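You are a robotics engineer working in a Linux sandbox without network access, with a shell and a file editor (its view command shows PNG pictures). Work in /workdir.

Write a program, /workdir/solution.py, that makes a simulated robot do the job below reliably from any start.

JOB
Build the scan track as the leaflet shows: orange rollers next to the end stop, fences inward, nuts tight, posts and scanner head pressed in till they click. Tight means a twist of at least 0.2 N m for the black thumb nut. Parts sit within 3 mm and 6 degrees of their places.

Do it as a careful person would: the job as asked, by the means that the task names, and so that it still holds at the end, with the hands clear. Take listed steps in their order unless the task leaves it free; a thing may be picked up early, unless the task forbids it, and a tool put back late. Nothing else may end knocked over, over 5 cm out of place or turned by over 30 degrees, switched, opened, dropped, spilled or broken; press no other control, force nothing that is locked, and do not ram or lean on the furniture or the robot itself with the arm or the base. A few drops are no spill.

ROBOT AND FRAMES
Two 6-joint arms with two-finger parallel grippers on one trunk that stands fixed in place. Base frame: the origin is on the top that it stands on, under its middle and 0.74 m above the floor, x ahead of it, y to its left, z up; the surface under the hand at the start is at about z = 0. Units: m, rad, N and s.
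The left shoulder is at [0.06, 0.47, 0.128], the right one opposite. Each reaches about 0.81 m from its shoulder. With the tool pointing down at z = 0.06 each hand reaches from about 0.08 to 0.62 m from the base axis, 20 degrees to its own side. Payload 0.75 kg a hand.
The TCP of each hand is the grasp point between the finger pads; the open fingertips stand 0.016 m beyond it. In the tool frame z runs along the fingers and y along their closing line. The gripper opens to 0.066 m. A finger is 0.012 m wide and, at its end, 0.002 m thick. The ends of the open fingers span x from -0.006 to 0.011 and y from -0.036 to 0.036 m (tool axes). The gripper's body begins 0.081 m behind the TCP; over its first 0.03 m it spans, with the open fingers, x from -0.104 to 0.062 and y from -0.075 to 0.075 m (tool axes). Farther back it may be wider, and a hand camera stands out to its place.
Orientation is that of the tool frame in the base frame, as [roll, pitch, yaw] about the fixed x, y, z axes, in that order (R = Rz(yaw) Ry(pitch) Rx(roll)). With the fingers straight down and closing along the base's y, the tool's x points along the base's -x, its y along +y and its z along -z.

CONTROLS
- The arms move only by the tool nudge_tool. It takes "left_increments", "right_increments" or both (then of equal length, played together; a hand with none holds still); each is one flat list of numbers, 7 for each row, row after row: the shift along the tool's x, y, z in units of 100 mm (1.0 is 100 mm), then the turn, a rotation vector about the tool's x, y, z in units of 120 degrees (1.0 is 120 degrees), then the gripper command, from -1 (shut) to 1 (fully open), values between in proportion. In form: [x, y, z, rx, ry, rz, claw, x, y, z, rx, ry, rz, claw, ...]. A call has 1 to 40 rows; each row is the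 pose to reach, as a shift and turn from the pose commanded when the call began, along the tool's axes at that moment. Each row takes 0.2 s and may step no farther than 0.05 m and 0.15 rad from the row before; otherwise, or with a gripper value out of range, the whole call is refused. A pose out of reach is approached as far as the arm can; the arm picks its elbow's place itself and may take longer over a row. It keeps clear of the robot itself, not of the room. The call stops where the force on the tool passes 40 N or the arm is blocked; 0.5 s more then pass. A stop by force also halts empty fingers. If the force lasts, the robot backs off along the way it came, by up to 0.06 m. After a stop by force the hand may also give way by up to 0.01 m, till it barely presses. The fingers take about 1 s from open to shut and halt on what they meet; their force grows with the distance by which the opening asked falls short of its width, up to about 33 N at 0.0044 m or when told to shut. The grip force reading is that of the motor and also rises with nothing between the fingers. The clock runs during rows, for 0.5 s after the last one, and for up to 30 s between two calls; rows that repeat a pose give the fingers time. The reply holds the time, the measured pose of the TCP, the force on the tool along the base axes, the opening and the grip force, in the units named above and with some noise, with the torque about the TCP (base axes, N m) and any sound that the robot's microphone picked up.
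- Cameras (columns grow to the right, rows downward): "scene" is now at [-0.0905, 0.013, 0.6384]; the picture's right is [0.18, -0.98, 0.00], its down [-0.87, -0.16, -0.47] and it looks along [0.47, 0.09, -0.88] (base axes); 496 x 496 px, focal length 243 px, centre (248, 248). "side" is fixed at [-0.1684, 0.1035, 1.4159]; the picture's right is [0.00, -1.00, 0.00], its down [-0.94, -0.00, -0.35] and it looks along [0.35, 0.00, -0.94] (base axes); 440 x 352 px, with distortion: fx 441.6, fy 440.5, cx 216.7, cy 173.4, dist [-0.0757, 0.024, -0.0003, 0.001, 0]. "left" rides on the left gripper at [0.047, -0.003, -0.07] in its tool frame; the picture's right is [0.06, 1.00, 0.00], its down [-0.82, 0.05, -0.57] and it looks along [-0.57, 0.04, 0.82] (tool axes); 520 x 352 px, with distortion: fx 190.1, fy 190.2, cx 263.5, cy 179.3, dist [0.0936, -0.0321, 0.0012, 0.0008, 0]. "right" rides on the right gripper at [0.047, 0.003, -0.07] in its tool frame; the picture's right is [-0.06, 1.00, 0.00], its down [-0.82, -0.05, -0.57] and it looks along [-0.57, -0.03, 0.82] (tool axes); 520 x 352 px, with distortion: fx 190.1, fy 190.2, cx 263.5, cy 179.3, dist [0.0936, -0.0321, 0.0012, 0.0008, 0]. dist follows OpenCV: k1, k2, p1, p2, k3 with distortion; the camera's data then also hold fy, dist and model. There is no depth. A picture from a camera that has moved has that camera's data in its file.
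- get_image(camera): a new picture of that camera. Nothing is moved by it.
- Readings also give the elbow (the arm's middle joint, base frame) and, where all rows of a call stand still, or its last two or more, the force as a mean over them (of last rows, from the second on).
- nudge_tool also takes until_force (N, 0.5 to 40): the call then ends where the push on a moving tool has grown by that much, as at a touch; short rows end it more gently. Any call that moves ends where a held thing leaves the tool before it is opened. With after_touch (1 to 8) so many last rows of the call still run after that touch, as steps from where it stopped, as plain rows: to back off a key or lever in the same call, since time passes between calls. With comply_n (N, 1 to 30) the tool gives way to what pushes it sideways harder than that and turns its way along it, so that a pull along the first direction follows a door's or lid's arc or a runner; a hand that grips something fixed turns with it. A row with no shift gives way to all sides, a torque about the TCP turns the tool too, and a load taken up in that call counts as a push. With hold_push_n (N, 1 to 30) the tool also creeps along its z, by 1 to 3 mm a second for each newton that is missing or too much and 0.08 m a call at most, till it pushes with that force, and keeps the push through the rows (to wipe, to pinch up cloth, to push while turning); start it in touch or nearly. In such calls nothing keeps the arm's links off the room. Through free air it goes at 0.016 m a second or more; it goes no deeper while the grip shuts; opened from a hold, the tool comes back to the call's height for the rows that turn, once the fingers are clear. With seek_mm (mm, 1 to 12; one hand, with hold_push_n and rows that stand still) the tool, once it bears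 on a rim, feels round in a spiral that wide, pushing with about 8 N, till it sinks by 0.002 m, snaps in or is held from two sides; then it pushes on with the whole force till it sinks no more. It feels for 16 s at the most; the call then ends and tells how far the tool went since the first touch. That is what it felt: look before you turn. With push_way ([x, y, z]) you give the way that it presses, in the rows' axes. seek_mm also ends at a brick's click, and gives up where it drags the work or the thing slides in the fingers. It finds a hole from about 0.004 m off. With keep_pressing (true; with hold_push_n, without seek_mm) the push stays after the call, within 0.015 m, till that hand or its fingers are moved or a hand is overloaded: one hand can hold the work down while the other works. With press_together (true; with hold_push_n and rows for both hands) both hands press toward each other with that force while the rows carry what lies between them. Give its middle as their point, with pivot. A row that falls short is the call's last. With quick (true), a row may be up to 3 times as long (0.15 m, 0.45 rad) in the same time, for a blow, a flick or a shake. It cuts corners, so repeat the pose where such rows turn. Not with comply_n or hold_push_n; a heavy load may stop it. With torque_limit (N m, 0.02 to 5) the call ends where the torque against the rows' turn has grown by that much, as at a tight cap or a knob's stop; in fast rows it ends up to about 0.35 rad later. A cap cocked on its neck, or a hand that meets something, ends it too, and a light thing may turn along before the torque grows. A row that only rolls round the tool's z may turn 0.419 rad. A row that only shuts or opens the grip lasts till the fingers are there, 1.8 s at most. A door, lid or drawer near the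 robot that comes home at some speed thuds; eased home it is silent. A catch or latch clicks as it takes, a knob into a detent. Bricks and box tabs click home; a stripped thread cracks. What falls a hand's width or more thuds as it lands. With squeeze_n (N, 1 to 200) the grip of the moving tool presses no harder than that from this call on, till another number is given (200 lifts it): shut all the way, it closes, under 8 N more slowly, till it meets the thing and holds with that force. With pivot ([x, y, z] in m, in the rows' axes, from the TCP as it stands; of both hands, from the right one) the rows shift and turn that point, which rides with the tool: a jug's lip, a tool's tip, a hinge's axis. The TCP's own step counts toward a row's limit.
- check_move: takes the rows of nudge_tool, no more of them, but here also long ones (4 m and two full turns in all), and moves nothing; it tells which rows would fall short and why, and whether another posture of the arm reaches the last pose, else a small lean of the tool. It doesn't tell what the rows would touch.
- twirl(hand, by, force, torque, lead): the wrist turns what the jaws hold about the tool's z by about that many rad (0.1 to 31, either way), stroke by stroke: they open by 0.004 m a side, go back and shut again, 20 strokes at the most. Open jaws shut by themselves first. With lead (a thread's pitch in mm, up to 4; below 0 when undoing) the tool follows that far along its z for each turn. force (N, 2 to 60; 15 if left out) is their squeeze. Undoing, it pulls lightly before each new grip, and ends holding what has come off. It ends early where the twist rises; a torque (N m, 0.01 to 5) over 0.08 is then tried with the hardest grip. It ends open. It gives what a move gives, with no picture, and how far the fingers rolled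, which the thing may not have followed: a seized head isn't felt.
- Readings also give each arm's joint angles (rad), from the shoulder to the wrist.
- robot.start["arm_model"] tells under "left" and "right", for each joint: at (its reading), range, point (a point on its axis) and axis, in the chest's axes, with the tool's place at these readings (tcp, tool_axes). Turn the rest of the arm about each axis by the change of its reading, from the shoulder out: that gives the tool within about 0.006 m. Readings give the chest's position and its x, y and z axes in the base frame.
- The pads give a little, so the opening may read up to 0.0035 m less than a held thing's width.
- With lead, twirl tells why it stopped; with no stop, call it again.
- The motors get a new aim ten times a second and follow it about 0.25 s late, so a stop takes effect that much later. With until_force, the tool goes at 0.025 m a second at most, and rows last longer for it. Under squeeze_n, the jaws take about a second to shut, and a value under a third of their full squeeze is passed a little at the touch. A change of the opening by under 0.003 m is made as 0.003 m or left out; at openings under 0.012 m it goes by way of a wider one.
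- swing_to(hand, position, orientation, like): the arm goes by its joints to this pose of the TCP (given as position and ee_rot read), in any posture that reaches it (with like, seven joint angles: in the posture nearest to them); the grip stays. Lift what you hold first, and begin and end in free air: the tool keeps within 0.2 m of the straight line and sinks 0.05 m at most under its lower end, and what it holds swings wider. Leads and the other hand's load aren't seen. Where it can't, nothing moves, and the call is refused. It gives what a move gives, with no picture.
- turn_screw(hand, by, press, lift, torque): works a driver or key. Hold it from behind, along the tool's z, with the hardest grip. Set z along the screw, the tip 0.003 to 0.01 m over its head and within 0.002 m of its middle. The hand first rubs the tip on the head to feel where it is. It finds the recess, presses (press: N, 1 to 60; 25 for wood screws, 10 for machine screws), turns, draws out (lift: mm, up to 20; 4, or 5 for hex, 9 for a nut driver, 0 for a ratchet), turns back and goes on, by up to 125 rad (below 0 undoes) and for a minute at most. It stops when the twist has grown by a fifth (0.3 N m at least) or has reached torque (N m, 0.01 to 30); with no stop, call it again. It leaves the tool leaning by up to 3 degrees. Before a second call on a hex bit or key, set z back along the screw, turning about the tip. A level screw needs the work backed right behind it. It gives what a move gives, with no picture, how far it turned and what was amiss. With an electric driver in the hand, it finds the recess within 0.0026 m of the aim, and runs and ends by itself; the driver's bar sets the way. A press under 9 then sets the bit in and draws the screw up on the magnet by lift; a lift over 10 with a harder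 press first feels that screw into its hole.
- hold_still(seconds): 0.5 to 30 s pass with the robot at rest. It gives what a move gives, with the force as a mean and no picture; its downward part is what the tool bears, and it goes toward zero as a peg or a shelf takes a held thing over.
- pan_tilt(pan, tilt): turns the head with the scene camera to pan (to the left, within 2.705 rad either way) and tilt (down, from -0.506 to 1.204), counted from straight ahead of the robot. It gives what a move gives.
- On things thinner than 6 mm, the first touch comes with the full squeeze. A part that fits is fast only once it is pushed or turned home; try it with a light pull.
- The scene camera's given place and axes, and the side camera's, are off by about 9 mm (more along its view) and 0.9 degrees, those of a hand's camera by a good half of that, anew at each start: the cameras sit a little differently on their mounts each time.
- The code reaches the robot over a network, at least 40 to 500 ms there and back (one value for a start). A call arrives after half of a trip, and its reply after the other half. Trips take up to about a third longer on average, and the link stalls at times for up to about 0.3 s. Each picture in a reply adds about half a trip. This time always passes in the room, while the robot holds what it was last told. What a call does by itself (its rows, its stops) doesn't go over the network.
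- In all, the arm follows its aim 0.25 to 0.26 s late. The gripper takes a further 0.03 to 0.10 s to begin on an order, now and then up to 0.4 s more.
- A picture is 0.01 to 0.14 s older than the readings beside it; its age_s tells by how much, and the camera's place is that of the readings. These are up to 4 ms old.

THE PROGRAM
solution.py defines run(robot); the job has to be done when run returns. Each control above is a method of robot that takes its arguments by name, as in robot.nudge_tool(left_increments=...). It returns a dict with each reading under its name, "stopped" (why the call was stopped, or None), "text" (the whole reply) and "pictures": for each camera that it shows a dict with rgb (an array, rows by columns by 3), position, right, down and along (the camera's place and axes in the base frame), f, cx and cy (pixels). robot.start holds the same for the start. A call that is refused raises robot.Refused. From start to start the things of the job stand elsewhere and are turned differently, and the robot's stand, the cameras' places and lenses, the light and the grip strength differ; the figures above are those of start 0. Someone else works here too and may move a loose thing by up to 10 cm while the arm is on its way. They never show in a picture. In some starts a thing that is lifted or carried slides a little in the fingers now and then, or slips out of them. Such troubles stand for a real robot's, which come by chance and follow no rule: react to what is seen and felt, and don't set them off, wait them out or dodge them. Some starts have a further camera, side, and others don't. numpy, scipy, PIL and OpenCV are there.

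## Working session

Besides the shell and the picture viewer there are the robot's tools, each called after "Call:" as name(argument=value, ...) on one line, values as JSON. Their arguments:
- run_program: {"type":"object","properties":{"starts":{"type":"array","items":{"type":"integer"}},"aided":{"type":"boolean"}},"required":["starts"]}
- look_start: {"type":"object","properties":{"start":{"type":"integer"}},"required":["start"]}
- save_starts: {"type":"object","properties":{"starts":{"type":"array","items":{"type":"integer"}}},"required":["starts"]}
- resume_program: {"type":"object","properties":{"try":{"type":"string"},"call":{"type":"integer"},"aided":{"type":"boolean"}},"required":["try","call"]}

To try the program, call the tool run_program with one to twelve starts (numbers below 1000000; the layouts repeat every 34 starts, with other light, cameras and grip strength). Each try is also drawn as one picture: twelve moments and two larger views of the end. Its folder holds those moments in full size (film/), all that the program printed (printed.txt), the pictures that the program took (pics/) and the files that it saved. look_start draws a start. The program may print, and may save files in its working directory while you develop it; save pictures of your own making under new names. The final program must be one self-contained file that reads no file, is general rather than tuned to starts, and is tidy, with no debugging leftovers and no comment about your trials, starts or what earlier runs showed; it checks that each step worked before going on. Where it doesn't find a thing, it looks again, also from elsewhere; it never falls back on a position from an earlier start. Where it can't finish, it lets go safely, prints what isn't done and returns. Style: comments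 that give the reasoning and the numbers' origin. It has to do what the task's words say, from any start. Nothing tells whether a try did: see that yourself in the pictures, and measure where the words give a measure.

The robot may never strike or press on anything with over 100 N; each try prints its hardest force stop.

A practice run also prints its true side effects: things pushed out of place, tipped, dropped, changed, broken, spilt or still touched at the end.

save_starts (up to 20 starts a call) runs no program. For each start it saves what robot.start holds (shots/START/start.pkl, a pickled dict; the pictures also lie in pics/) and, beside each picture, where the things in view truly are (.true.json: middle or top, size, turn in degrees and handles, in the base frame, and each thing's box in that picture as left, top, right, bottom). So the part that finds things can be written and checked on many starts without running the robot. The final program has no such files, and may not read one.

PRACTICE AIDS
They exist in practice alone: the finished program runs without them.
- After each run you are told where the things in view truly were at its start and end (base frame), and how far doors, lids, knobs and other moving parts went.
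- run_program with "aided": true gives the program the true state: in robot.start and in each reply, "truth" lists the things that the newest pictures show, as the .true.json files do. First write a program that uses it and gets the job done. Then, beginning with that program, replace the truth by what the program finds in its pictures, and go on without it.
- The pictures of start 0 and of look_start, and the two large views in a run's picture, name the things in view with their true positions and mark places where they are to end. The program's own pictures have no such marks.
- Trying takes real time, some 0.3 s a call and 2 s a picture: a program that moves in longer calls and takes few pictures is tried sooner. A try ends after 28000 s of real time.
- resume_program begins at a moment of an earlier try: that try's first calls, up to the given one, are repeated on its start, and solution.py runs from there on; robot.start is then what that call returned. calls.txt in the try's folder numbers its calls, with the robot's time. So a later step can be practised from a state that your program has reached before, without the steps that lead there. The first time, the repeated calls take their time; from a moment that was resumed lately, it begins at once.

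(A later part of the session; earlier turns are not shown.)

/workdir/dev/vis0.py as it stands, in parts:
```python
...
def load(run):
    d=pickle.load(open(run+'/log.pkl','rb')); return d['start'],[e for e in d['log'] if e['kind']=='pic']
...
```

```bash
cd /workdir && cat src/20_vision.py dev/h.py dev/t_plan.py tools/dbg.py
```

```text
# ------------------------------------------------------------------------------------ vision

# Hue (degrees), its tolerance, and the least and most saturation of each colour, in the plane of
# log(red / green) and log(blue / green) with the grey table as zero. Measured on the parts.
HUES = {"blue": (152, 25, 0.25, 2.0), "orange": (-52, 14, 0.75, 3.0), "red": (-5, 20, 0.5, 3.0),
        "yellow": (-81, 12, 0.7, 4.0), "wood": (-53, 22, 0.2, 0.75), "green": (-138, 30, 0.3, 3.0)}


def ramp(values, low, high):
    return np.clip((values - low) / (high - low), 0, 1)


class Picture:
    """A picture with its camera's true pose, the table's grey in it, and a mask of what the robot hides."""

    def __init__(self, data, pose, grey=None):
        self.rgb = np.asarray(data["rgb"])[..., :3]
        self.size = np.array(self.rgb.shape[1::-1])
        self.pose, self.grey = pose, grey
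        self.focus = np.array([data["f"], data.get("fy", data["f"])])
        self.centre = np.array([data["cx"], data["cy"]])
        self.lens = np.array(data.get("dist", np.zeros(5)), float)
        self.hidden = np.zeros(self.rgb.shape[:2], bool)
        # The square root evens out the grain, so that edges on dark parts count as well.
        self.smooth = cv2.GaussianBlur(np.sqrt(255 * self.rgb.astype(np.float32)), (0, 0), 0.7)
        self.maps = {}

    def pixels(self, local):
        """Where points given in the camera's frame show (OpenCV's lens model)."""
        depth = np.maximum(local[..., 2], 1.0)
        x, y = local[..., 0] / depth, local[..., 1] / depth
        square = np.minimum(x * x + y * y, 3.0)
        k1, k2, p1, p2 = self.lens[:4]
        gain = 1 + k1 * square + k2 * square * square
        return np.stack([x * gain + 2 * p1 * x * y + p2 * (square + 2 * x * x),
                         y * gain + 2 * p2 * x * y + p1 * (square + 2 * y * y)], -1) * self.focus + self.centre

    def project(self, pose, points):
        return self.pixels(apply(invert(self.pose) @ pose, points))

    def on_level(self, pixels, height):
        """The points at a height that show at these pixels."""
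        rays = np.c_[(pixels - self.centre) / self.focus, np.ones(len(pixels))] * 100
        for _ in range(8):
            rays[:, :2] += (pixels - self.pixels(rays)) / self.focus * 90
        rays = rays @ self.pose[:3, :3].T
        return self.pose[:3, 3] + rays * ((height - self.pose[2, 3]) / np.minimum(rays[:, 2], -1e-6))[:, None]

    def index(self, pixels):
        """Rows and columns of pixels, and which of them are in view."""
        whole = np.rint(np.clip(pixels, -9, 9999)).astype(np.int32)
        seen = ((whole > 2) & (whole < self.size - 3)).all(-1)
        whole[~seen] = 0
        return whole[..., 1], whole[..., 0], seen & ~self.hidden[whole[..., 1], whole[..., 0]]

    def hide(self, pose, solids, margin):
        """Mask the convex hull of each set of points."""
        mask = np.zeros(self.hidden.shape, np.uint8)
        for points in solids:
            outline = np.clip(self.project(pose, points), -3000, 3000).astype(np.int32)
            cv2.fillConvexPoly(mask, cv2.convexHull(outline), 1)
        self.hidden |= cv2.dilate(mask, cv2.getStructuringElement(cv2.MORPH_ELLIPSE, (2 * margin + 1,) * 2)) > 0

    def table_grey(self):
        """The table's colour: it is the commonest bright, unsaturated one in front of the robot."""
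        rows, columns, seen = self.index(self.project(np.eye(4), lattice(range(50, 550, 10), range(-400, 400, 10), [0])))
        if seen.sum() < 200:
            rows, columns, seen = *np.nonzero(~self.hidden), slice(None)
        colours = self.rgb[rows[seen], columns[seen]] + 4.0
        colours = colours[np.ptp(np.log(colours), axis=1) < 0.45]
        return np.median(colours[colours.sum(1) >= np.median(colours.sum(1))], 0)

    def colour(self, name):
        """How well each pixel has a colour, from 0 to 1."""
        if name not in self.maps:
            logs = np.log((cv2.GaussianBlur(self.rgb.astype(np.float32), (0, 0), 0.5) + 4) / self.grey)
            red, blue, light = logs[..., 0] - logs[..., 1], logs[..., 2] - logs[..., 1], logs.mean(2)
            saturation = np.hypot(red, blue)
            plain = ramp(saturation, 0.3, 0.18)
            if name in HUES:
                hue, tolerance, least, most = HUES[name]
                off = np.abs((np.arctan2(blue, red) / DEG - hue + 180) % 360 - 180)
                match = (ramp(off, 1.4 * tolerance, 0.7 * tolerance) * ramp(saturation, 0.7 * least, 1.2 * least)
                         * ramp(saturation, 1.2 * most, 0.8 * most))
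            else:
                # Light varies over the table, so brightness is taken against the neighbourhood's.
                around = cv2.medianBlur(np.clip(128 + 60 * light, 0, 255).astype(np.uint8), 41)
                light = light - np.maximum((around - 128.0) / 60, -0.35)
                rough = cv2.blur(norm(np.stack(np.gradient(cv2.GaussianBlur(light, (0, 0), 0.8)), -1)), (3, 3))
                match = plain * {"black": ramp(light, -0.45, -0.8), "white": ramp(light, -0.05, 0.2),
                                 "steel": ramp(rough, 0.015, 0.05) * ramp(light, -1.2, -0.8),
                                 "table": ramp(light, -0.5, -0.35) * ramp(rough, 0.06, 0.04)}[name]
            self.maps[name] = match.astype(np.float32)
        return self.maps[name]

    def edge_map(self, reach):
        """For eight directions, how clearly an edge across that direction runs within some pixels."""
        if reach not in self.maps:
            across = cv2.Sobel(self.smooth, cv2.CV_32F, 1, 0) / 8
            down = cv2.Sobel(self.smooth, cv2.CV_32F, 0, 1) / 8
            xx, xy, yy = (across * across).sum(2), (across * down).sum(2), (down * down).sum(2)
            strength, direction = (xx + yy) / (xx + yy + 36), 0.5 * np.arctan2(2 * xy, xx - yy)
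            disc = cv2.getStructuringElement(cv2.MORPH_ELLIPSE, (2 * reach - 1,) * 2)
            self.maps[reach] = np.array([
                cv2.GaussianBlur(cv2.dilate(strength * np.cos(direction - np.float32(k * np.pi / 8)) ** 8, disc),
                                 (0, 0), 0.7 * reach) for k in range(8)])
        return self.maps[reach]

    def edges_along(self, pixels, normals, reach):
        """Offsets and clarity of the four strongest edges on a short line through each pixel."""
        offsets = np.arange(-reach - 1, reach + 1.01, 0.5)
        profile = 0
        for beside in (-1, 0, 1):
            line = (pixels + beside * normals[:, ::-1] * [-1, 1])[:, None] + offsets[:, None] * normals[:, None]
            profile += cv2.remap(self.smooth, line.astype(np.float32), None, cv2.INTER_LINEAR,
                                 borderMode=cv2.BORDER_REPLICATE) / 3
        slope = norm(profile[:, 2:] - profile[:, :-2])
        before, here, after = slope[:, :-2], slope[:, 1:-1], slope[:, 2:]
        peaks = np.where((here > before) & (here >= after) & (here > 2), here / (here + 8), 0)
        places = offsets[2:-2] + 0.25 * (before - after) / np.minimum(before - 2 * here + after, -1e-6)
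        best = np.argsort(-peaks, 1)[:, :4]
        return np.take_along_axis(places, best, 1), np.take_along_axis(peaks, best, 1)


class Shape:
    """A rigid thing: edges to look for, convex solids that hide edges, and rounded boxes to keep clear of."""

    def __init__(self):
        self.lines, self.rings, self.rods, self.solids, self.blocks = [], [], [], [], []

    def line(self, *corners):
        corners = np.array(corners, float)
        self.lines += list(zip(corners[:-1], corners[1:]))

    def ring(self, centre, radius, axis=Z):
        self.rings.append((np.array(centre, float), radius, axis))

    def solid(self, corners):
        self.solids.append(np.unique(np.round(ConvexHull(corners).equations, 5), axis=0))

    def block(self, low, high, radius=0.0):
        low, high = np.minimum(low, high), np.maximum(low, high)
        self.blocks.append(((low + high) / 2, np.maximum((high - low) / 2 - radius, 0), radius))

    def box(self, low, high):
        corners = lattice(*zip(low, high))
        self.lines += [(a, b) for a, b in itertools.combinations(corners, 2) if (a != b).sum() == 1]
        self.solid(corners)
        self.block(low, high)

    def rod(self, start, radius, length, axis=Z, rims=(0, 1)):
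        start, (along, u, v) = np.array(start, float), np.roll(np.eye(3), -axis, 0)
        self.rods.append((start, radius, length, along))
        for end in rims:
            self.ring(start + end * length * along, radius, axis)
        rim = start + radius * 0.99 * np.array([np.cos(a) * u + np.sin(a) * v for a in np.arange(16) * np.pi / 8])
        self.solid(np.r_[rim, rim + length * along])
        self.block(start - radius * (u + v), start + radius * (u + v) + length * along, min(radius, length / 2))

    def edge_points(self, eye, pitch):
        """Points on the edges and on the rods' outlines as seen from the eye, with their directions."""
        lines, points, directions = list(self.lines), [], []
        for start, radius, length, along in self.rods:
            toward = eye - start - along * (along @ (eye - start))
            near = min(radius / max(norm(toward), 1e-6), 0.999)
            toward /= max(norm(toward), 1e-6)
            for side in (1, -1):
                foot = start + radius * (near * toward + side * np.sqrt(1 - near ** 2) * np.cross(along, toward))
                lines.append((foot, foot + length * along))
        for start, end in lines:
            count = max(1, int(norm(end - start) / pitch))
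            points.append(np.linspace(start, end, count + 2)[1:-1])
            directions.append(np.tile((end - start) / norm(end - start), (count, 1)))
        for centre, radius, axis in self.rings:
            _, u, v = np.roll(np.eye(3), -axis, 0)
            angles = np.linspace(0, 2 * np.pi, max(8, int(8 * radius / pitch)), endpoint=False)[:, None]
            points.append(centre + radius * (np.cos(angles) * u + np.sin(angles) * v))
            directions.append(np.cos(angles) * v - np.sin(angles) * u)
        return np.concatenate(points), np.concatenate(directions)

    def hides(self, eye, points):
        hidden = np.zeros(len(points), bool)
        for planes in self.solids:
            closing = (points - eye) @ planes[:, :3].T + 1e-9
            crossing = -(planes[:, :3] @ eye + planes[:, 3] + 0.2) / closing
            hidden |= np.where(closing < 0, crossing, 0).max(1) < np.minimum(np.where(closing > 0, crossing, 1).min(1), 1)
        return hidden


class Outline:
    """The edge points of a shape that a picture should show, given the other things that may hide them."""

    def __init__(self, picture, shape, pose, others=()):
        eye = (invert(pose) @ picture.pose)[:3, 3]
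        points, directions = shape.edge_points(eye, max(1.2, 2.5 * norm(eye) / picture.focus[0]))
        local = apply(invert(picture.pose) @ pose, points)
        pixels = picture.pixels(local)
        tangents = picture.project(pose, points + 0.1 * directions) - pixels
        end_on = norm(tangents) * local[:, 2] < 0.03 * picture.focus[0]
        keep = np.flatnonzero(picture.index(pixels)[2] & (local[:, 2] > 20) & ~end_on)
        keep = keep[~shape.hides(eye, points[keep])]
        for other, place in others:
            keep = keep[~other.hides((invert(place) @ picture.pose)[:3, 3], apply(invert(place) @ pose, points[keep]))]
        self.points, self.pixels = points[keep], pixels[keep]
        self.normals = tangents[keep, ::-1] * [-1, 1] / norm(tangents[keep])[:, None]


class Fit:
    """A fitted pose, its score (the edges' mean clarity) and the information that the edges gave."""

    def __init__(self, pose, score=0.0, information=np.zeros((6, 6)), count=0):
        self.pose, self.score, self.information, self.count = pose, score, information, count


def fit_edges(picture, shape, pose, prior, covariance, others=()):
    """Pull a shape's edges onto the picture's by robust least squares, held by what was known before."""
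    stiffness = np.linalg.inv(covariance)
    for reach, width in ((6, 2.5), (4, 1.4), (3, 0.9)):
        outline = Outline(picture, shape, pose, others)
        if len(outline.points) < 10:
            return Fit(pose)
        places, clarity = picture.edges_along(outline.pixels, outline.normals, reach)
        each = np.arange(len(places))
        for _ in range(4):
            pixels = picture.project(pose, outline.points)
            misses = ((pixels - outline.pixels) * outline.normals).sum(1)[:, None] - places
            weights = clarity / (1 + (misses / width) ** 2) ** 2
            miss, weight = misses[each, weights.argmax(1)], weights.max(1)
            slopes = np.stack([((picture.project(pose, outline.points + 0.01 * axis) - pixels) * outline.normals).sum(1)
                               for axis in np.eye(3)], 1) / 0.01
            slopes = np.c_[slopes, np.cross(outline.points, slopes)]
            # Neighbouring points share their errors, so each counts as good to only 1 px.
            information = slopes.T @ (slopes * weight[:, None])
            pull = slopes.T @ (weight * miss) + stiffness @ step_between(prior, pose)
            pose = pose @ from_step(-np.linalg.solve(information + stiffness, pull))
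    return Fit(pose, weight.mean(), information, len(weight))


def scatter(covariance, count):
    return np.random.default_rng(count).multivariate_normal(np.zeros(6), covariance, count, method="eigh")


def colour_score(picture, kind, poses):
    """How well poses put a thing's coloured points on their colours, and its surroundings off them."""
    total = 0
    for colour, weight, points in kind.patches:
        rows, columns, seen = picture.index(picture.project(poses, points))
        # Points out of view count as undecided.
        total += weight * np.where(seen, picture.colour(colour)[rows, columns], 0.3).mean(-1)
    return total


def measure(picture, kind, prior, covariance, others=()):
    """The best pose near a prior one: a random search that narrows down, then edge fits of its winners."""
    outline = Outline(picture, kind.shape, prior, others)
    if len(outline.points) < 10:
        return Fit(prior)
    some = np.linspace(0, len(outline.points) - 1, min(200, len(outline.points))).astype(int)
    points = outline.points[some]
    directions = np.rint(np.arctan2(*outline.normals[some].T[::-1]) * 8 / np.pi).astype(int) % 8
    blur = norm(picture.project(prior @ from_step(scatter(covariance, 40)), points) - outline.pixels[some]).mean()
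    steps = scatter(covariance, int(np.clip(300 * blur, 400, 8000)))
    for reach, narrowing in ((4, 0.25), (4, 0.15), (2, 0.08), (1, 0))[(0 if blur > 6 else 2):]:
        poses = prior @ from_step(steps)
        rows, columns, seen = picture.index(picture.project(poses, points))
        score = np.where(seen, picture.edge_map(reach)[directions, rows, columns], 0.2).mean(1)
        score += 0.3 * colour_score(picture, kind, poses)
        score -= 0.003 * (steps @ np.linalg.inv(covariance) * steps).sum(1)
        winners = steps[np.argsort(-score)[:30]]
        steps = np.repeat(winners, 25, 0) + narrowing * scatter(covariance, 750)
    starts = [prior] + list(prior @ from_step(winners[[0, 1, 10]]))
    fits = [fit_edges(picture, kind.shape, pose, prior, covariance, others) for pose in starts]
    return max(fits, key=lambda fit: fit.score + 0.3 * colour_score(picture, kind, fit.pose))


def detect(picture, kind, count, allowed, others=()):
    """Up to count things of a kind that rest on the table where allowed(points) holds, best first."""
    colour, _, anchors = kind.patches[0]
    pixels = np.argwhere((picture.colour(colour) > 0.5) & ~picture.hidden)[:, ::-1].astype(float)
    random, guesses = np.random.default_rng(0), []
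    for rest in kind.rests:
        # Each guess puts some point of that colour on some pixel of that colour.
        chosen = apply(rest, anchors)
        seeds = picture.on_level(pixels, chosen[:, 2].mean())
        seeds = seeds[allowed(seeds)]
        if len(seeds):
            draws = int(np.clip(40 * len(seeds), 2000, 30000))
            seeds, chosen = seeds[random.integers(len(seeds), size=draws)], chosen[random.integers(len(chosen), size=draws)]
            guesses.append(shift(seeds[:, 0], seeds[:, 1]) @ turn(Z, random.uniform(-1, 1, draws) * kind.most_turned)
                           @ shift(-chosen[:, 0], -chosen[:, 1]) @ rest)
    if not guesses:
        return []
    guesses = np.concatenate(guesses)
    scores = np.concatenate([colour_score(picture, kind, some) for some in np.array_split(guesses, 10)])
    found = []
    for _ in range(count + 4):
        if scores.max() < 0.2:
            break
        pose = guesses[scores.argmax()]
        for side, yaw in ((8, 6), (4, 3), (2, 1)):
            near = pose @ from_step(scatter(doubt(pose, side, 0, yaw, 0), 400))
            pose = near[colour_score(picture, kind, near).argmax()]
        scores[kind.overlap(guesses[scores.argmax()], guesses) | kind.overlap(pose, guesses)] = 0
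        # Colour alone does not tell a thing's two ends apart.
        ends = [pose, shift(*pose[:3, 3]) @ turn(Z, np.pi) @ shift(*-pose[:3, 3]) @ pose][:1 + kind.has_ends]
        fit = max((measure(picture, kind, end, doubt(end, 5, 2, 2, 0.7), others) for end in ends), key=lambda f: f.score)
        fit.score *= max(colour_score(picture, kind, fit.pose), 0)
        if fit.score > kind.least_found and allowed(fit.pose[None, :3, 3])[0]:
            found.append(fit)
    kept = []
    for fit in sorted(found, key=lambda f: -f.score):
        if not any(kind.overlap(fit.pose, other.pose) for other in kept):
            kept.append(fit)
    return kept[:count]
import glob,pickle,json,sys,time,os
import numpy as np,cv2
np.set_printoptions(suppress=True,precision=2,linewidth=200)
for _p in sorted(glob.glob('/workdir/src/[0-8]*.py')): exec(compile(open(_p).read(),_p,'exec'),globals())
sys.path.insert(0,'/workdir/dev')
from lay import things
class Fake:
    class Refused(Exception): pass
    def __init__(s,start): s.start=start
def shot(s): return pickle.load(open(f'/workdir/shots/{s}/start.pkl','rb'))
def canvas(pic,scale=3,hide=False):
    im=pic.rgb.copy()
    if hide: im[pic.hidden]=im[pic.hidden]//2+np.array([60,0,60],np.uint8)
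    return cv2.resize(np.ascontiguousarray(im[...,::-1]),None,fx=scale,fy=scale,interpolation=cv2.INTER_CUBIC)
def dots(im,px,scale=3,col=(0,255,0),r=1):
    for u,v in px:
        x,y=int(round((u+.5)*scale-.5)),int(round((v+.5)*scale-.5))
        if 0<=x<im.shape[1] and 0<=y<im.shape[0]: im[y:y+r,x:x+r]=col
def draw(im,pic,kind,pose,scale=3,col=(0,255,0),others=(),r=2):
    dots(im,Outline(pic,kind.shape,pose,others).pixels,scale,col,r)
def crop(im,scale,x0,y0,x1,y1): return im[y0*scale:y1*scale,x0*scale:x1*scale]
def tile(ims,cols):
    h=max(i.shape[0] for i in ims);w=max(i.shape[1] for i in ims)
    ims=[np.pad(i,((0,h-i.shape[0]),(0,w-i.shape[1]),(0,0))) for i in ims]
    while len(ims)%cols: ims.append(np.zeros_like(ims[0]))
    return np.vstack([np.hstack(ims[i:i+cols]) for i in range(0,len(ims),cols)])
def save(im,name='a'): cv2.imwrite(f'/workdir/view/{name}.png',im)
def yaw_of(T): return np.degrees(np.arctan2(T[1,0],T[0,0]))
def show(T): return '(%.1f %.1f %.1f | yaw %.1f tilt %.1f)'%(*T[:3,3],yaw_of(T),np.degrees(np.arccos(np.clip(T[2,2],-1,1))))
def load_log(run):
    f=open(glob.glob(f'/workdir/runs/{run}/log.pkl')[0],'rb'); L=[]
    while True:
        try: L.append(pickle.load(f))
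        except EOFError: break
    for name,kw,r in L[1:]:
        if isinstance(r,dict):
            for p in (r.get('pictures') or {}).values(): p['rgb']=cv2.imdecode(p['rgb'],1)
    return L
class Loader(pickle.Unpickler):
    def persistent_load(s,pid): return None if pid=='robot' else globals()[pid[6:]] if pid.startswith('class ') else globals()[pid]
def load_ck(run,n=None):
    fs=sorted(glob.glob(f'/workdir/runs/{run}/ck/*.pkl'))
    if n is not None: fs=[f for f in fs if int(os.path.basename(f)[:4])<=n]
    return Loader(open(fs[-1],'rb')).load()
class One:
    def __init__(s,r,start=None): s.r=r; s.start=start
    def get_image(s,camera): return s.r
def pic_at(L,n,bench):
    bench.robot=One(L[n][2],L[0][2]); cam=L[n][1]['camera']
    r=next(L[k][2] for k in range(n,-1,-1) if isinstance(L[k][2],dict) and 'left_position' in L[k][2])
    for a in bench.arms: a.read(r)
    return bench.picture(cam)
def true_bench(s):
    b=Bench(Fake(shot(s))); T=things(s); P=lambda t,z=0:shift(*(1000*np.array(t['centre'][:2])),z)@turn(Z,t['yaw']*DEG)
    for a in b.arms: a.joints=a.parking.copy()
    g=lambda n:[t for t in T if n in t['name']]
    b.parts.append(Part(FRAME,P(g('frame')[0],5)))
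    ro=np.array([t['centre'][:2] for t in g('roller')])*1000; tray=Part(TRAY,shift(ro[:,0].min()+138,ro[0,1])); b.parts.append(tray)
    for t in g('roller'): b.parts.append(Part(ORANGE if 'brake' in t['name'] else STEEL,shift(*(1000*np.array(t['centre'])))@turn(Z,np.pi/2),tray))
    st=Part(STAND,shift(ro[:,0].min()+193,ro[0,1]-620)); b.parts.append(st)
    for y in STAND_PLACES: b.parts.append(Part(POST if y else HEAD,st.pose@shift(0,y,STAND_TOP),st))
    for k,n in((STOP,'end stop'),(RAIL,'rail'),(BEAM,'beam'),(NUT,'nut')):
        for t in g(n): b.parts.append(Part(k,P(t)))
    b.parts.append(Part(LEAFLET,shift(ro[:,0].min()+320,max(ro[0,1]-315,-68))@turn(Y,30.5*DEG)))
    return b
from h import *
def tilt(T): return np.degrees(np.arccos(-T[2,2]))
for s in map(int,sys.argv[1:]):
    b=true_bench(s); F=b.of_kind(FRAME)[0]; out=[]; t0=time.time()
    for kind,seats in STEPS:
        if kind.name[:3] not in os.environ.get('K',kind.name):
            for p,S in zip(b.of_kind(kind),seats): p.put(F.pose@S,F)
            continue
        loose=[p for p in b.of_kind(kind)]; mid=np.mean([p.pose for p in loose],0); o=[]
        for seat in sorted(seats,key=lambda S:-apart(F.pose@S,mid)):
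            ms=[(plan(b,p,seat),p) for p in loose]; ms=[m for m in ms if m[0]]
            if not ms: o.append('FAIL'); loose.pop().put(F.pose@seat,F); continue
            m,p=min(ms,key=lambda m:m[0].cost); txt=''
            for _ in range(4):
                a=m.arm; txt+='%s%.0f'%(a.hand[0].upper(),m.cost)+('(%.0f,%.0f)'%(tilt(p.pose@m.pick),tilt(m.goal@m.drop)) if m.cost>4 else '')+('~' if m.opening>kind.width+kind.spare or kind is RAIL and abs(m.pick[2,1])>.05 else '')
                try:
                    st='a'; a.joints=a.parking.copy(); a.gap=a.opening=66; j=a.solve(p.pose@m.pick@shift(z=-STAND_OFF))[0]; b.route(a,j)
                    st='b'; a.joints=a.solve(raised(p.pose@m.pick,lift_from(kind,p.carrier)))[0]; a.gap=a.opening=kind.width; p.carrier=a; p.local=invert(m.grasp)
                    b.route(a,a.solve(raised(m.goal@m.drop,lift_from(kind,m.carrier)))[0])
                except Trouble:
                    txt+='NOWAY'+st
                    if os.environ.get('V'):
                        goal=j if st=='a' else a.solve(raised(m.goal@m.drop,lift_from(kind,m.carrier)))[0]; held=b.held_by(a); hand=hand_balls(a.gap,held and (kind.shape,held.local)); J=np.linspace(a.joints,goal,12)
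                        print(kind.name,st,a.hand,show(a.tool()),show(a.tool(goal)),a.joints,goal,held and held.kind.name)
                        for q in b.parts+[None]:
                            if q is held and q: continue
                            c=Obstacles([(q.kind.shape,q.pose) if q else (b.trunk,np.eye(4))]).clearance(*arm_balls(a,J,hand),False)
                            if c.min()<15: print('   ',q.kind.name if q else 'trunk',c.round())
                        print('   top',[a.solve_leaning(raised(t,60)) for t in a.tool(J[[0,-1]])])
                p.put(m.goal,m.carrier)
                if kind in(STEEL,ORANGE): p.update(p.pose@kind.alike[(p.pose@kind.alike)[:,2,2].argmax()])
                if m.final: break
                txt+='>' if m.carrier else '>t>'; m=plan(b,p,seat)
                if not m: txt+='FAIL'; break
            o.append(txt); loose.remove(p)
        out.append(kind.name[:3]+' '+' '.join(o))
    print(s,' | '.join(out),'%.0fs'%(time.time()-t0),flush=True)
import cv2,glob,sys,numpy as np
# dbg.py run cols scale name...
run,cols,sc=sys.argv[1],int(sys.argv[2]),float(sys.argv[3])
ims=[]
for n in sys.argv[4:]:
    box=None
    if ':' in n: n,*box=n.split(':'); box=[2*int(b) for b in box]
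    r=run
    if '/' in n: r,n=n.split('/')
    f=sorted(glob.glob(f'/workdir/runs/{r}/dbg/*{n}*'))[0]; im=cv2.imread(f)
    if box: im=im[box[1]:box[3],box[0]:box[2]]
    ims.append(cv2.resize(im,None,fx=sc,fy=sc,interpolation=cv2.INTER_AREA if sc<1 else cv2.INTER_CUBIC))
h=max(i.shape[0] for i in ims);w=max(i.shape[1] for i in ims)
ims=[np.pad(i,((0,h-i.shape[0]),(0,w-i.shape[1]),(0,0))) for i in ims]
while len(ims)%cols: ims.append(np.zeros_like(ims[0]))
cv2.imwrite('/workdir/view/a.png',np.vstack([np.hstack(ims[i:i+cols]) for i in range(0,len(ims),cols)]))
```

View /workdir/start0/pics/000_scene.png

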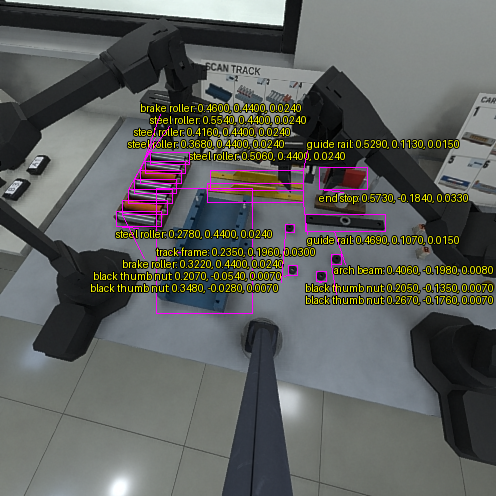

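```bash
cd /workdir/dev && timeout 500 python3 t_plan.py 0 5 8 2>&1 | tail -20
```

```text
Traceback (most recent call last):
  File "/workdir/dev/t_plan.py", line 4, in <module>
    b=true_bench(s); F=b.of_kind(FRAME)[0]; out=[]; t0=time.time()
  File "/workdir/dev/h.py", line 57, in true_bench
    b.parts.append(Part(FRAME,P(g('frame')[0],5)))
                                ~~~~~~~~~~^^^
IndexError: list index out of range
```

```bash
cd /workdir && cat dev/lay.py | head -30; ls shots/0 shots/0/pics; python3 -c "
import json;print(json.load(open('shots/0/pics/000_scene.true.json')))" | head -c 1500
```

```text
import json,numpy as np,glob
def things(s):
    out=[]
    for c in('scene','side','left','right'):
        try: T=json.load(open(f'shots/{s}/pics/000_{c}.true.json'))['things']
        except FileNotFoundError: continue
        for t in T:
            if not any(u['name']==t['name'] and np.allclose(u['centre'],t['centre'],atol=0.002) for u in out): out.append(t)
    return out
if __name__=='__main__':
  L=np.array([0.06,0.47]);R=np.array([0.06,-0.47])
  for s in range(34):
    T=things(s); g=lambda n:[t for t in T if n in t['name']]
    F=g('frame')[0]; c=np.array(F['centre'][:2]); a=np.radians(F['yaw']); M=np.array([[np.cos(a),-np.sin(a)],[np.sin(a),np.cos(a)]])
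    f=lambda x,y:c+M@[x,y]; d=lambda p:'%2.0f/%2.0f'%(100*np.linalg.norm(p-L),100*np.linalg.norm(p-R))
    ro=np.array([t['centre'][:2] for t in g('roller')]); st=np.array([ro[:,0].min()+0.193,ro[0,1]-0.62])
    print('%2d (%.2f %5.2f %4.0f)'%(s,*c,F['yaw']),'s0',d(f(-.159,0)),'s4',d(f(.033,0)),'s5',d(f(.081,0)),'s6',d(f(.129,0)),'E',d(f(.169,0)),'stop',*[d(np.array(t['centre'][:2])) for t in g('end stop')],'ear',d(f(-.015,.106)),d(f(-.015,-.106)),'stand',d(st),'beam',*[d(np.array(t['centre'][:2])) for t in g('beam')],'rail',*[d(np.array(t['centre'][:2])) for t in g('rail')],'ro',d(ro[ro[:,0].argmin()]),d(ro[ro[:,0].argmax()]))
shots/0:
pics
start.pkl

shots/0/pics:
000_left.json
000_left.png
000_left.true.json
000_right.json
000_right.png
000_right.true.json
000_scene.json
000_scene.png
000_scene.true.json
000_side.json
000_side.png
000_side.true.json
{'time_s': 0.0, 'things': [{'name': 'track frame', 'centre': [0.235, 0.196, 0.03], 'size': [0.37, 0.244, 0.059], 'yaw': -180.0, 'tilt': 0, 'foot_top_z': [0.0, 0.059], 'box': [156, 188, 252, 313]}, {'name': 'steel roller', 'centre': [0.278, 0.44, 0.024], 'size': [0.028, 0.028, 0.149], 'yaw': 180.0, 'tilt': 90, 'foot_top_z': [0.008, 0.04], 'box': [116, 211, 161, 226]}, {'name': 'steel roller', 'centre': [0.368, 0.44, 0.024], 'size': [0.028, 0.028, 0.149], 'yaw': 0.0, 'tilt': 90, 'foot_top_z': [0.008, 0.04], 'box': [128, 189, 172, 203]}, {'name': 'steel roller', 'centre': [0.416, 0.44, 0.024], 'size': [0.028, 0.028, 0.149], 'yaw': 180.0, 'tilt': 90, 'foot_top_z': [0.008, 0.04], 'box': [134, 179, 176, 193]}, {'name': 'steel roller', 'centre': [0.506, 0.44, 0.024], 'size': [0.028, 0.028, 0.149], 'yaw': 0.0, 'tilt': 90, 'foot_top_z': [0.008, 0.04], 'box': [145, 161, 185, 173]}, {'name': 'steel roller', 'centre': [0.554, 0.44, 0.024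], 'size': [0.028, 0.028, 0.149], 'yaw': 180.0, 'tilt': 90, 'foot_top_z': [0.008, 0.04], 'box': [150, 152, 189, 164]}, {'name': 'brake roller', 'centre': [0.322, 0.44, 0.024], 'size': [0.028, 0.028, 0.149], 'yaw': 0.0, 'tilt': 90, 'foot_top_z': [0.008, 0.04], 'box': [122, 200, 167, 214]}, {'name': 'brake roller', 'centre': [0.46, 0.44, 0.024], 'size': [0.028, 0.028, 0.149], 'yaw': 0.0, 'tilt': 90, 'foot_top_z': [0.008, 0.04], 'box': [140, 170, 181, 183]}, {'name': 'end stop', 'centre': [0.573, -0.184, 0.033], 'size': [0.02, 0.149, 0.066], 'yaw': -1.0, 'ti
```

```bash
cd /workdir && timeout 500 python3 dev/t_plan.py 0 5 8 2>&1 | tail -20
```

```text
0 ste L0 L0 L0 L1 L1 | ora L0 L0 | end R3 | rai L1 L1 | nut L2 L4 R12(10,10)>t>L2 R12(0,0)>t>L2 | pos L12(45,45) R1 | bea R10(0,0)>t>L0 | sca R13(45,45) 3s
5 ste L0 L0 L0 L1 L1 | ora L1 L0 | end R0 | rai L1 L12(20,0)~ | nut R10(0,0)>t>L0 R11(0,0)>t>L1 R2 R3 | pos R1 R6(30,30) | bea R9(35,35) | sca R4 4s
8 ste L0 L0 L0 L1 L1 | ora L2 L3 | end R0 | rai R1 R4 | nut R12(10,10)>t>L2 R13(10,10)>t>L2 R2 R2 | pos R0 R0 | bea R0 | sca R0 2s
```

Call:
run_program(starts=[8,5,0])

```text
start 8: the program ran to its end; ended at 143 s after 71 calls; force stops 0; side effects: none; picture: runs/014_start8/film.png
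truly, at the start (base frame, m): track frame middle [0.233, -0.047, 0.03], turned -94.0 degrees; steel roller middle [0.178, 0.24, 0.024], turned -180.0 degrees; steel roller middle [0.268, 0.24, 0.024], turned 0.0 degrees; steel roller middle [0.316, 0.24, 0.024], turned -180.0 degrees; steel roller middle [0.406, 0.24, 0.024], turned 0.0 degrees; steel roller middle [0.454, 0.24, 0.024], turned -180.0 degrees; brake roller middle [0.222, 0.24, 0.024], turned 0.0 degrees; brake roller middle [0.36, 0.24, 0.024], turned 0.0 degrees; end stop middle [0.498, -0.404, 0.033], turned 64.0 degrees; guide rail middle [0.406, -0.061, 0.015], turned -93.0 degrees; guide rail middle [0.462, -0.03, 0.015], turned -91.0 degrees; arch beam middle [0.343, -0.537, 0.008], turned -177.0 degrees; black thumb nut middle [0.024, -0.299, 0.007], turned 82.0 degrees; black thumb nut middle [0.135, -0.293, 0.007], turned -162.0 degrees; black thumb nut middle [0.213, -0.3, 0.007], turned -171.0 degrees; black thumb nut middle [0.305, -0.349, 0.007], turned 102.0 degrees
truly, at the end (base frame, m): track frame middle [0.233, -0.047, 0.03], turned -94.0 degrees; steel roller middle [0.178, 0.24, 0.024], turned -180.0 degrees; steel roller middle [0.268, 0.24, 0.024], turned 0.0 degrees; steel roller middle [0.316, 0.24, 0.024], turned -180.0 degrees; steel roller middle [0.406, 0.24, 0.024], turned 0.0 degrees; steel roller middle [0.454, 0.24, 0.024], turned -180.0 degrees; brake roller middle [0.222, 0.24, 0.024], turned 0.0 degrees; brake roller middle [0.36, 0.24, 0.024], turned 0.0 degrees; end stop middle [0.498, -0.404, 0.033], turned 64.0 degrees; guide rail middle [0.159, -0.026, 0.06], turned -94.0 degrees; guide rail middle [0.462, -0.03, 0.015], turned -91.0 degrees; arch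 beam middle [0.343, -0.537, 0.008], turned -177.0 degrees; black thumb nut middle [0.024, -0.299, 0.007], turned 82.0 degrees; black thumb nut middle [0.135, -0.293, 0.007], turned -162.0 degrees; black thumb nut middle [0.213, -0.3, 0.007], turned -171.0 degrees; black thumb nut middle [0.305, -0.349, 0.007], turned 102.0 degrees
 1872, in run
    globals().get('experiment', _run)(robot)
    ~~~~~~~~~~~~~~~~~~~~~~~~~~~~~~~~~^^^^^^^
  File "solution.py", line 1882, in experiment
    job.build(STEPS[3:])
    ~~~~~~~~~^^^^^^^^^^^
  File "solution.py", line 1733, in build
    checkpoint(self, kind.name)
    ~~~~~~~~~~^^^^^^^^^^^^^^^^^
  File "solution.py", line 1857, in checkpoint
    Saver(f).dump(obj)
    ~~~~~~~~~~~~~^^^^^
_pickle.PicklingError: Can't pickle <class '<run_path>.Move'>: import of module '<run_path>' failed

start 5: the program ran to its end; ended at 148 s after 70 calls; force stops 0; side effects: none; picture: runs/014_start5/film.png
truly, at the start (base frame, m): track frame middle [0.35, 0.04, 0.03], turned -90.0 degrees; steel roller middle [0.278, 0.34, 0.024], turned 180.0 degrees; steel roller middle [0.368, 0.34, 0.024], turned 0.0 degrees; steel roller middle [0.416, 0.34, 0.024], turned 180.0 degrees; steel roller middle [0.506, 0.34, 0.024], turned 0.0 degrees; steel roller middle [0.554, 0.34, 0.024], turned 180.0 degrees; brake roller middle [0.322, 0.34, 0.024], turned 0.0 degrees; brake roller middle [0.46, 0.34, 0.024], turned 0.0 degrees; end stop middle [0.599, -0.375, 0.033], turned 15.0 degrees; guide rail middle [0.148, 0.118, 0.015], turned -90.0 degrees; guide rail middle [0.555, 0.055, 0.015], turned -89.0 degrees; arch beam middle [0.408, -0.332, 0.008], turned -86.0 degrees; black thumb nut middle [0.13, -0.139, 0.007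], turned -37.0 degrees; black thumb nut middle [0.187, -0.291, 0.007], turned -126.0 degrees; black thumb nut middle [0.234, -0.213, 0.007], turned 111.0 degrees; black thumb nut middle [0.345, -0.185, 0.007], turned 26.0 degrees
truly, at the end (base frame, m): track frame middle [0.35, 0.04, 0.03], turned -90.0 degrees; steel roller middle [0.278, 0.34, 0.024], turned 180.0 degrees; steel roller middle [0.368, 0.34, 0.024], turned 0.0 degrees; steel roller middle [0.416, 0.34, 0.024], turned 180.0 degrees; steel roller middle [0.506, 0.34, 0.024], turned 0.0 degrees; steel roller middle [0.554, 0.34, 0.024], turned 180.0 degrees; brake roller middle [0.322, 0.34, 0.024], turned 0.0 degrees; brake roller middle [0.46, 0.34, 0.024], turned 0.0 degrees; end stop middle [0.599, -0.375, 0.033], turned 15.0 degrees; guide rail middle [0.427, 0.054, 0.06], turned 90.0 degrees; guide rail middle [0.555, 0.055, 0.015], turned -89.0 degrees; arch beam middle [0.408, -0.332, 0.008], turned -86.0 degrees; black thumb nut middle [0.13, -0.139, 0.007], turned -37.0 degrees; black thumb nut middle [0.187, -0.291, 0.007], turned -126.0 degrees; black thumb nut middle [0.234, -0.213, 0.007], turned 111.0 degrees; black thumb nut middle [0.345, -0.185, 0.007], turned 26.0 degrees
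 1872, in run
    globals().get('experiment', _run)(robot)
    ~~~~~~~~~~~~~~~~~~~~~~~~~~~~~~~~~^^^^^^^
  File "solution.py", line 1882, in experiment
    job.build(STEPS[3:])
    ~~~~~~~~~^^^^^^^^^^^
  File "solution.py", line 1733, in build
    checkpoint(self, kind.name)
    ~~~~~~~~~~^^^^^^^^^^^^^^^^^
  File "solution.py", line 1857, in checkpoint
    Saver(f).dump(obj)
    ~~~~~~~~~~~~~^^^^^
_pickle.PicklingError: Can't pickle <class '<run_path>.Move'>: import of module '<run_path>' failed

start 0: the program ran to its end; ended at 489 s after 345 calls; force stops 0; side effects: none; picture: runs/014_start0/film.png
truly, at the start (base frame, m): track frame middle [0.235, 0.196, 0.03], turned -180.0 degrees; steel roller middle [0.278, 0.44, 0.024], turned 180.0 degrees; steel roller middle [0.368, 0.44, 0.024], turned 0.0 degrees; steel roller middle [0.416, 0.44, 0.024], turned 180.0 degrees; steel roller middle [0.506, 0.44, 0.024], turned 0.0 degrees; steel roller middle [0.554, 0.44, 0.024], turned 180.0 degrees; brake roller middle [0.322, 0.44, 0.024], turned 0.0 degrees; brake roller middle [0.46, 0.44, 0.024], turned 0.0 degrees; end stop middle [0.573, -0.184, 0.033], turned -1.0 degrees; guide rail middle [0.469, 0.107, 0.015], turned -86.0 degrees; guide rail middle [0.529, 0.113, 0.015], turned -88.0 degrees; arch beam middle [0.406, -0.198, 0.008], turned -84.0 degrees; black thumb nut middle [0.207, -0.054, 0.007], turned -62.0 degrees; black thumb nut middle [0.205, -0.135, 0.007], turned 141.0 degrees; black thumb nut middle [0.348, -0.028, 0.007], turned 139.0 degrees; black thumb nut middle [0.267, -0.176, 0.007], turned 81.0 degrees
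truly, at the end (base frame, m): track frame middle [0.235, 0.196, 0.03], turned -180.0 degrees; steel roller middle [0.278, 0.44, 0.024], turned 180.0 degrees; steel roller middle [0.368, 0.44, 0.024], turned 0.0 degrees; steel roller middle [0.416, 0.44, 0.024], turned 180.0 degrees; steel roller middle [0.506, 0.44, 0.024], turned 0.0 degrees; steel roller middle [0.554, 0.44, 0.024], turned 180.0 degrees; brake roller middle [0.322, 0.44, 0.024], turned 0.0 degrees; brake roller middle [0.46, 0.44, 0.024], turned 0.0 degrees; end stop middle [0.573, -0.184, 0.033], turned -1.0 degrees; guide rail middle [0.251, 0.271, 0.06], turned -180.0 degrees; guide rail middle [0.529, 0.113, 0.015], turned -88.0 degrees; arch beam middle [0.406, -0.198, 0.008], turned -84.0 degrees; black thumb nut middle [0.207, -0.054, 0.007], turned -62.0 degrees; black thumb nut middle [0.205, -0.135, 0.007], turned 141.0 degrees; black thumb nut middle [0.348, -0.028, 0.007], turned 139.0 degrees; black thumb nut middle [0.267, -0.176, 0.007], turned 81.0 degrees
the rail does not go into its seat; trying again
the rail does not go into its seat; trying again
the rail does not go into its seat; trying again
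 1872, in run
    globals().get('experiment', _run)(robot)
    ~~~~~~~~~~~~~~~~~~~~~~~~~~~~~~~~~^^^^^^^
  File "solution.py", line 1882, in experiment
    job.build(STEPS[3:])
    ~~~~~~~~~^^^^^^^^^^^
  File "solution.py", line 1733, in build
    checkpoint(self, kind.name)
    ~~~~~~~~~~^^^^^^^^^^^^^^^^^
  File "solution.py", line 1857, in checkpoint
    Saver(f).dump(obj)
    ~~~~~~~~~~~~~^^^^^
_pickle.PicklingError: Can't pickle <class '<run_path>.Move'>: import of module '<run_path>' failed
```

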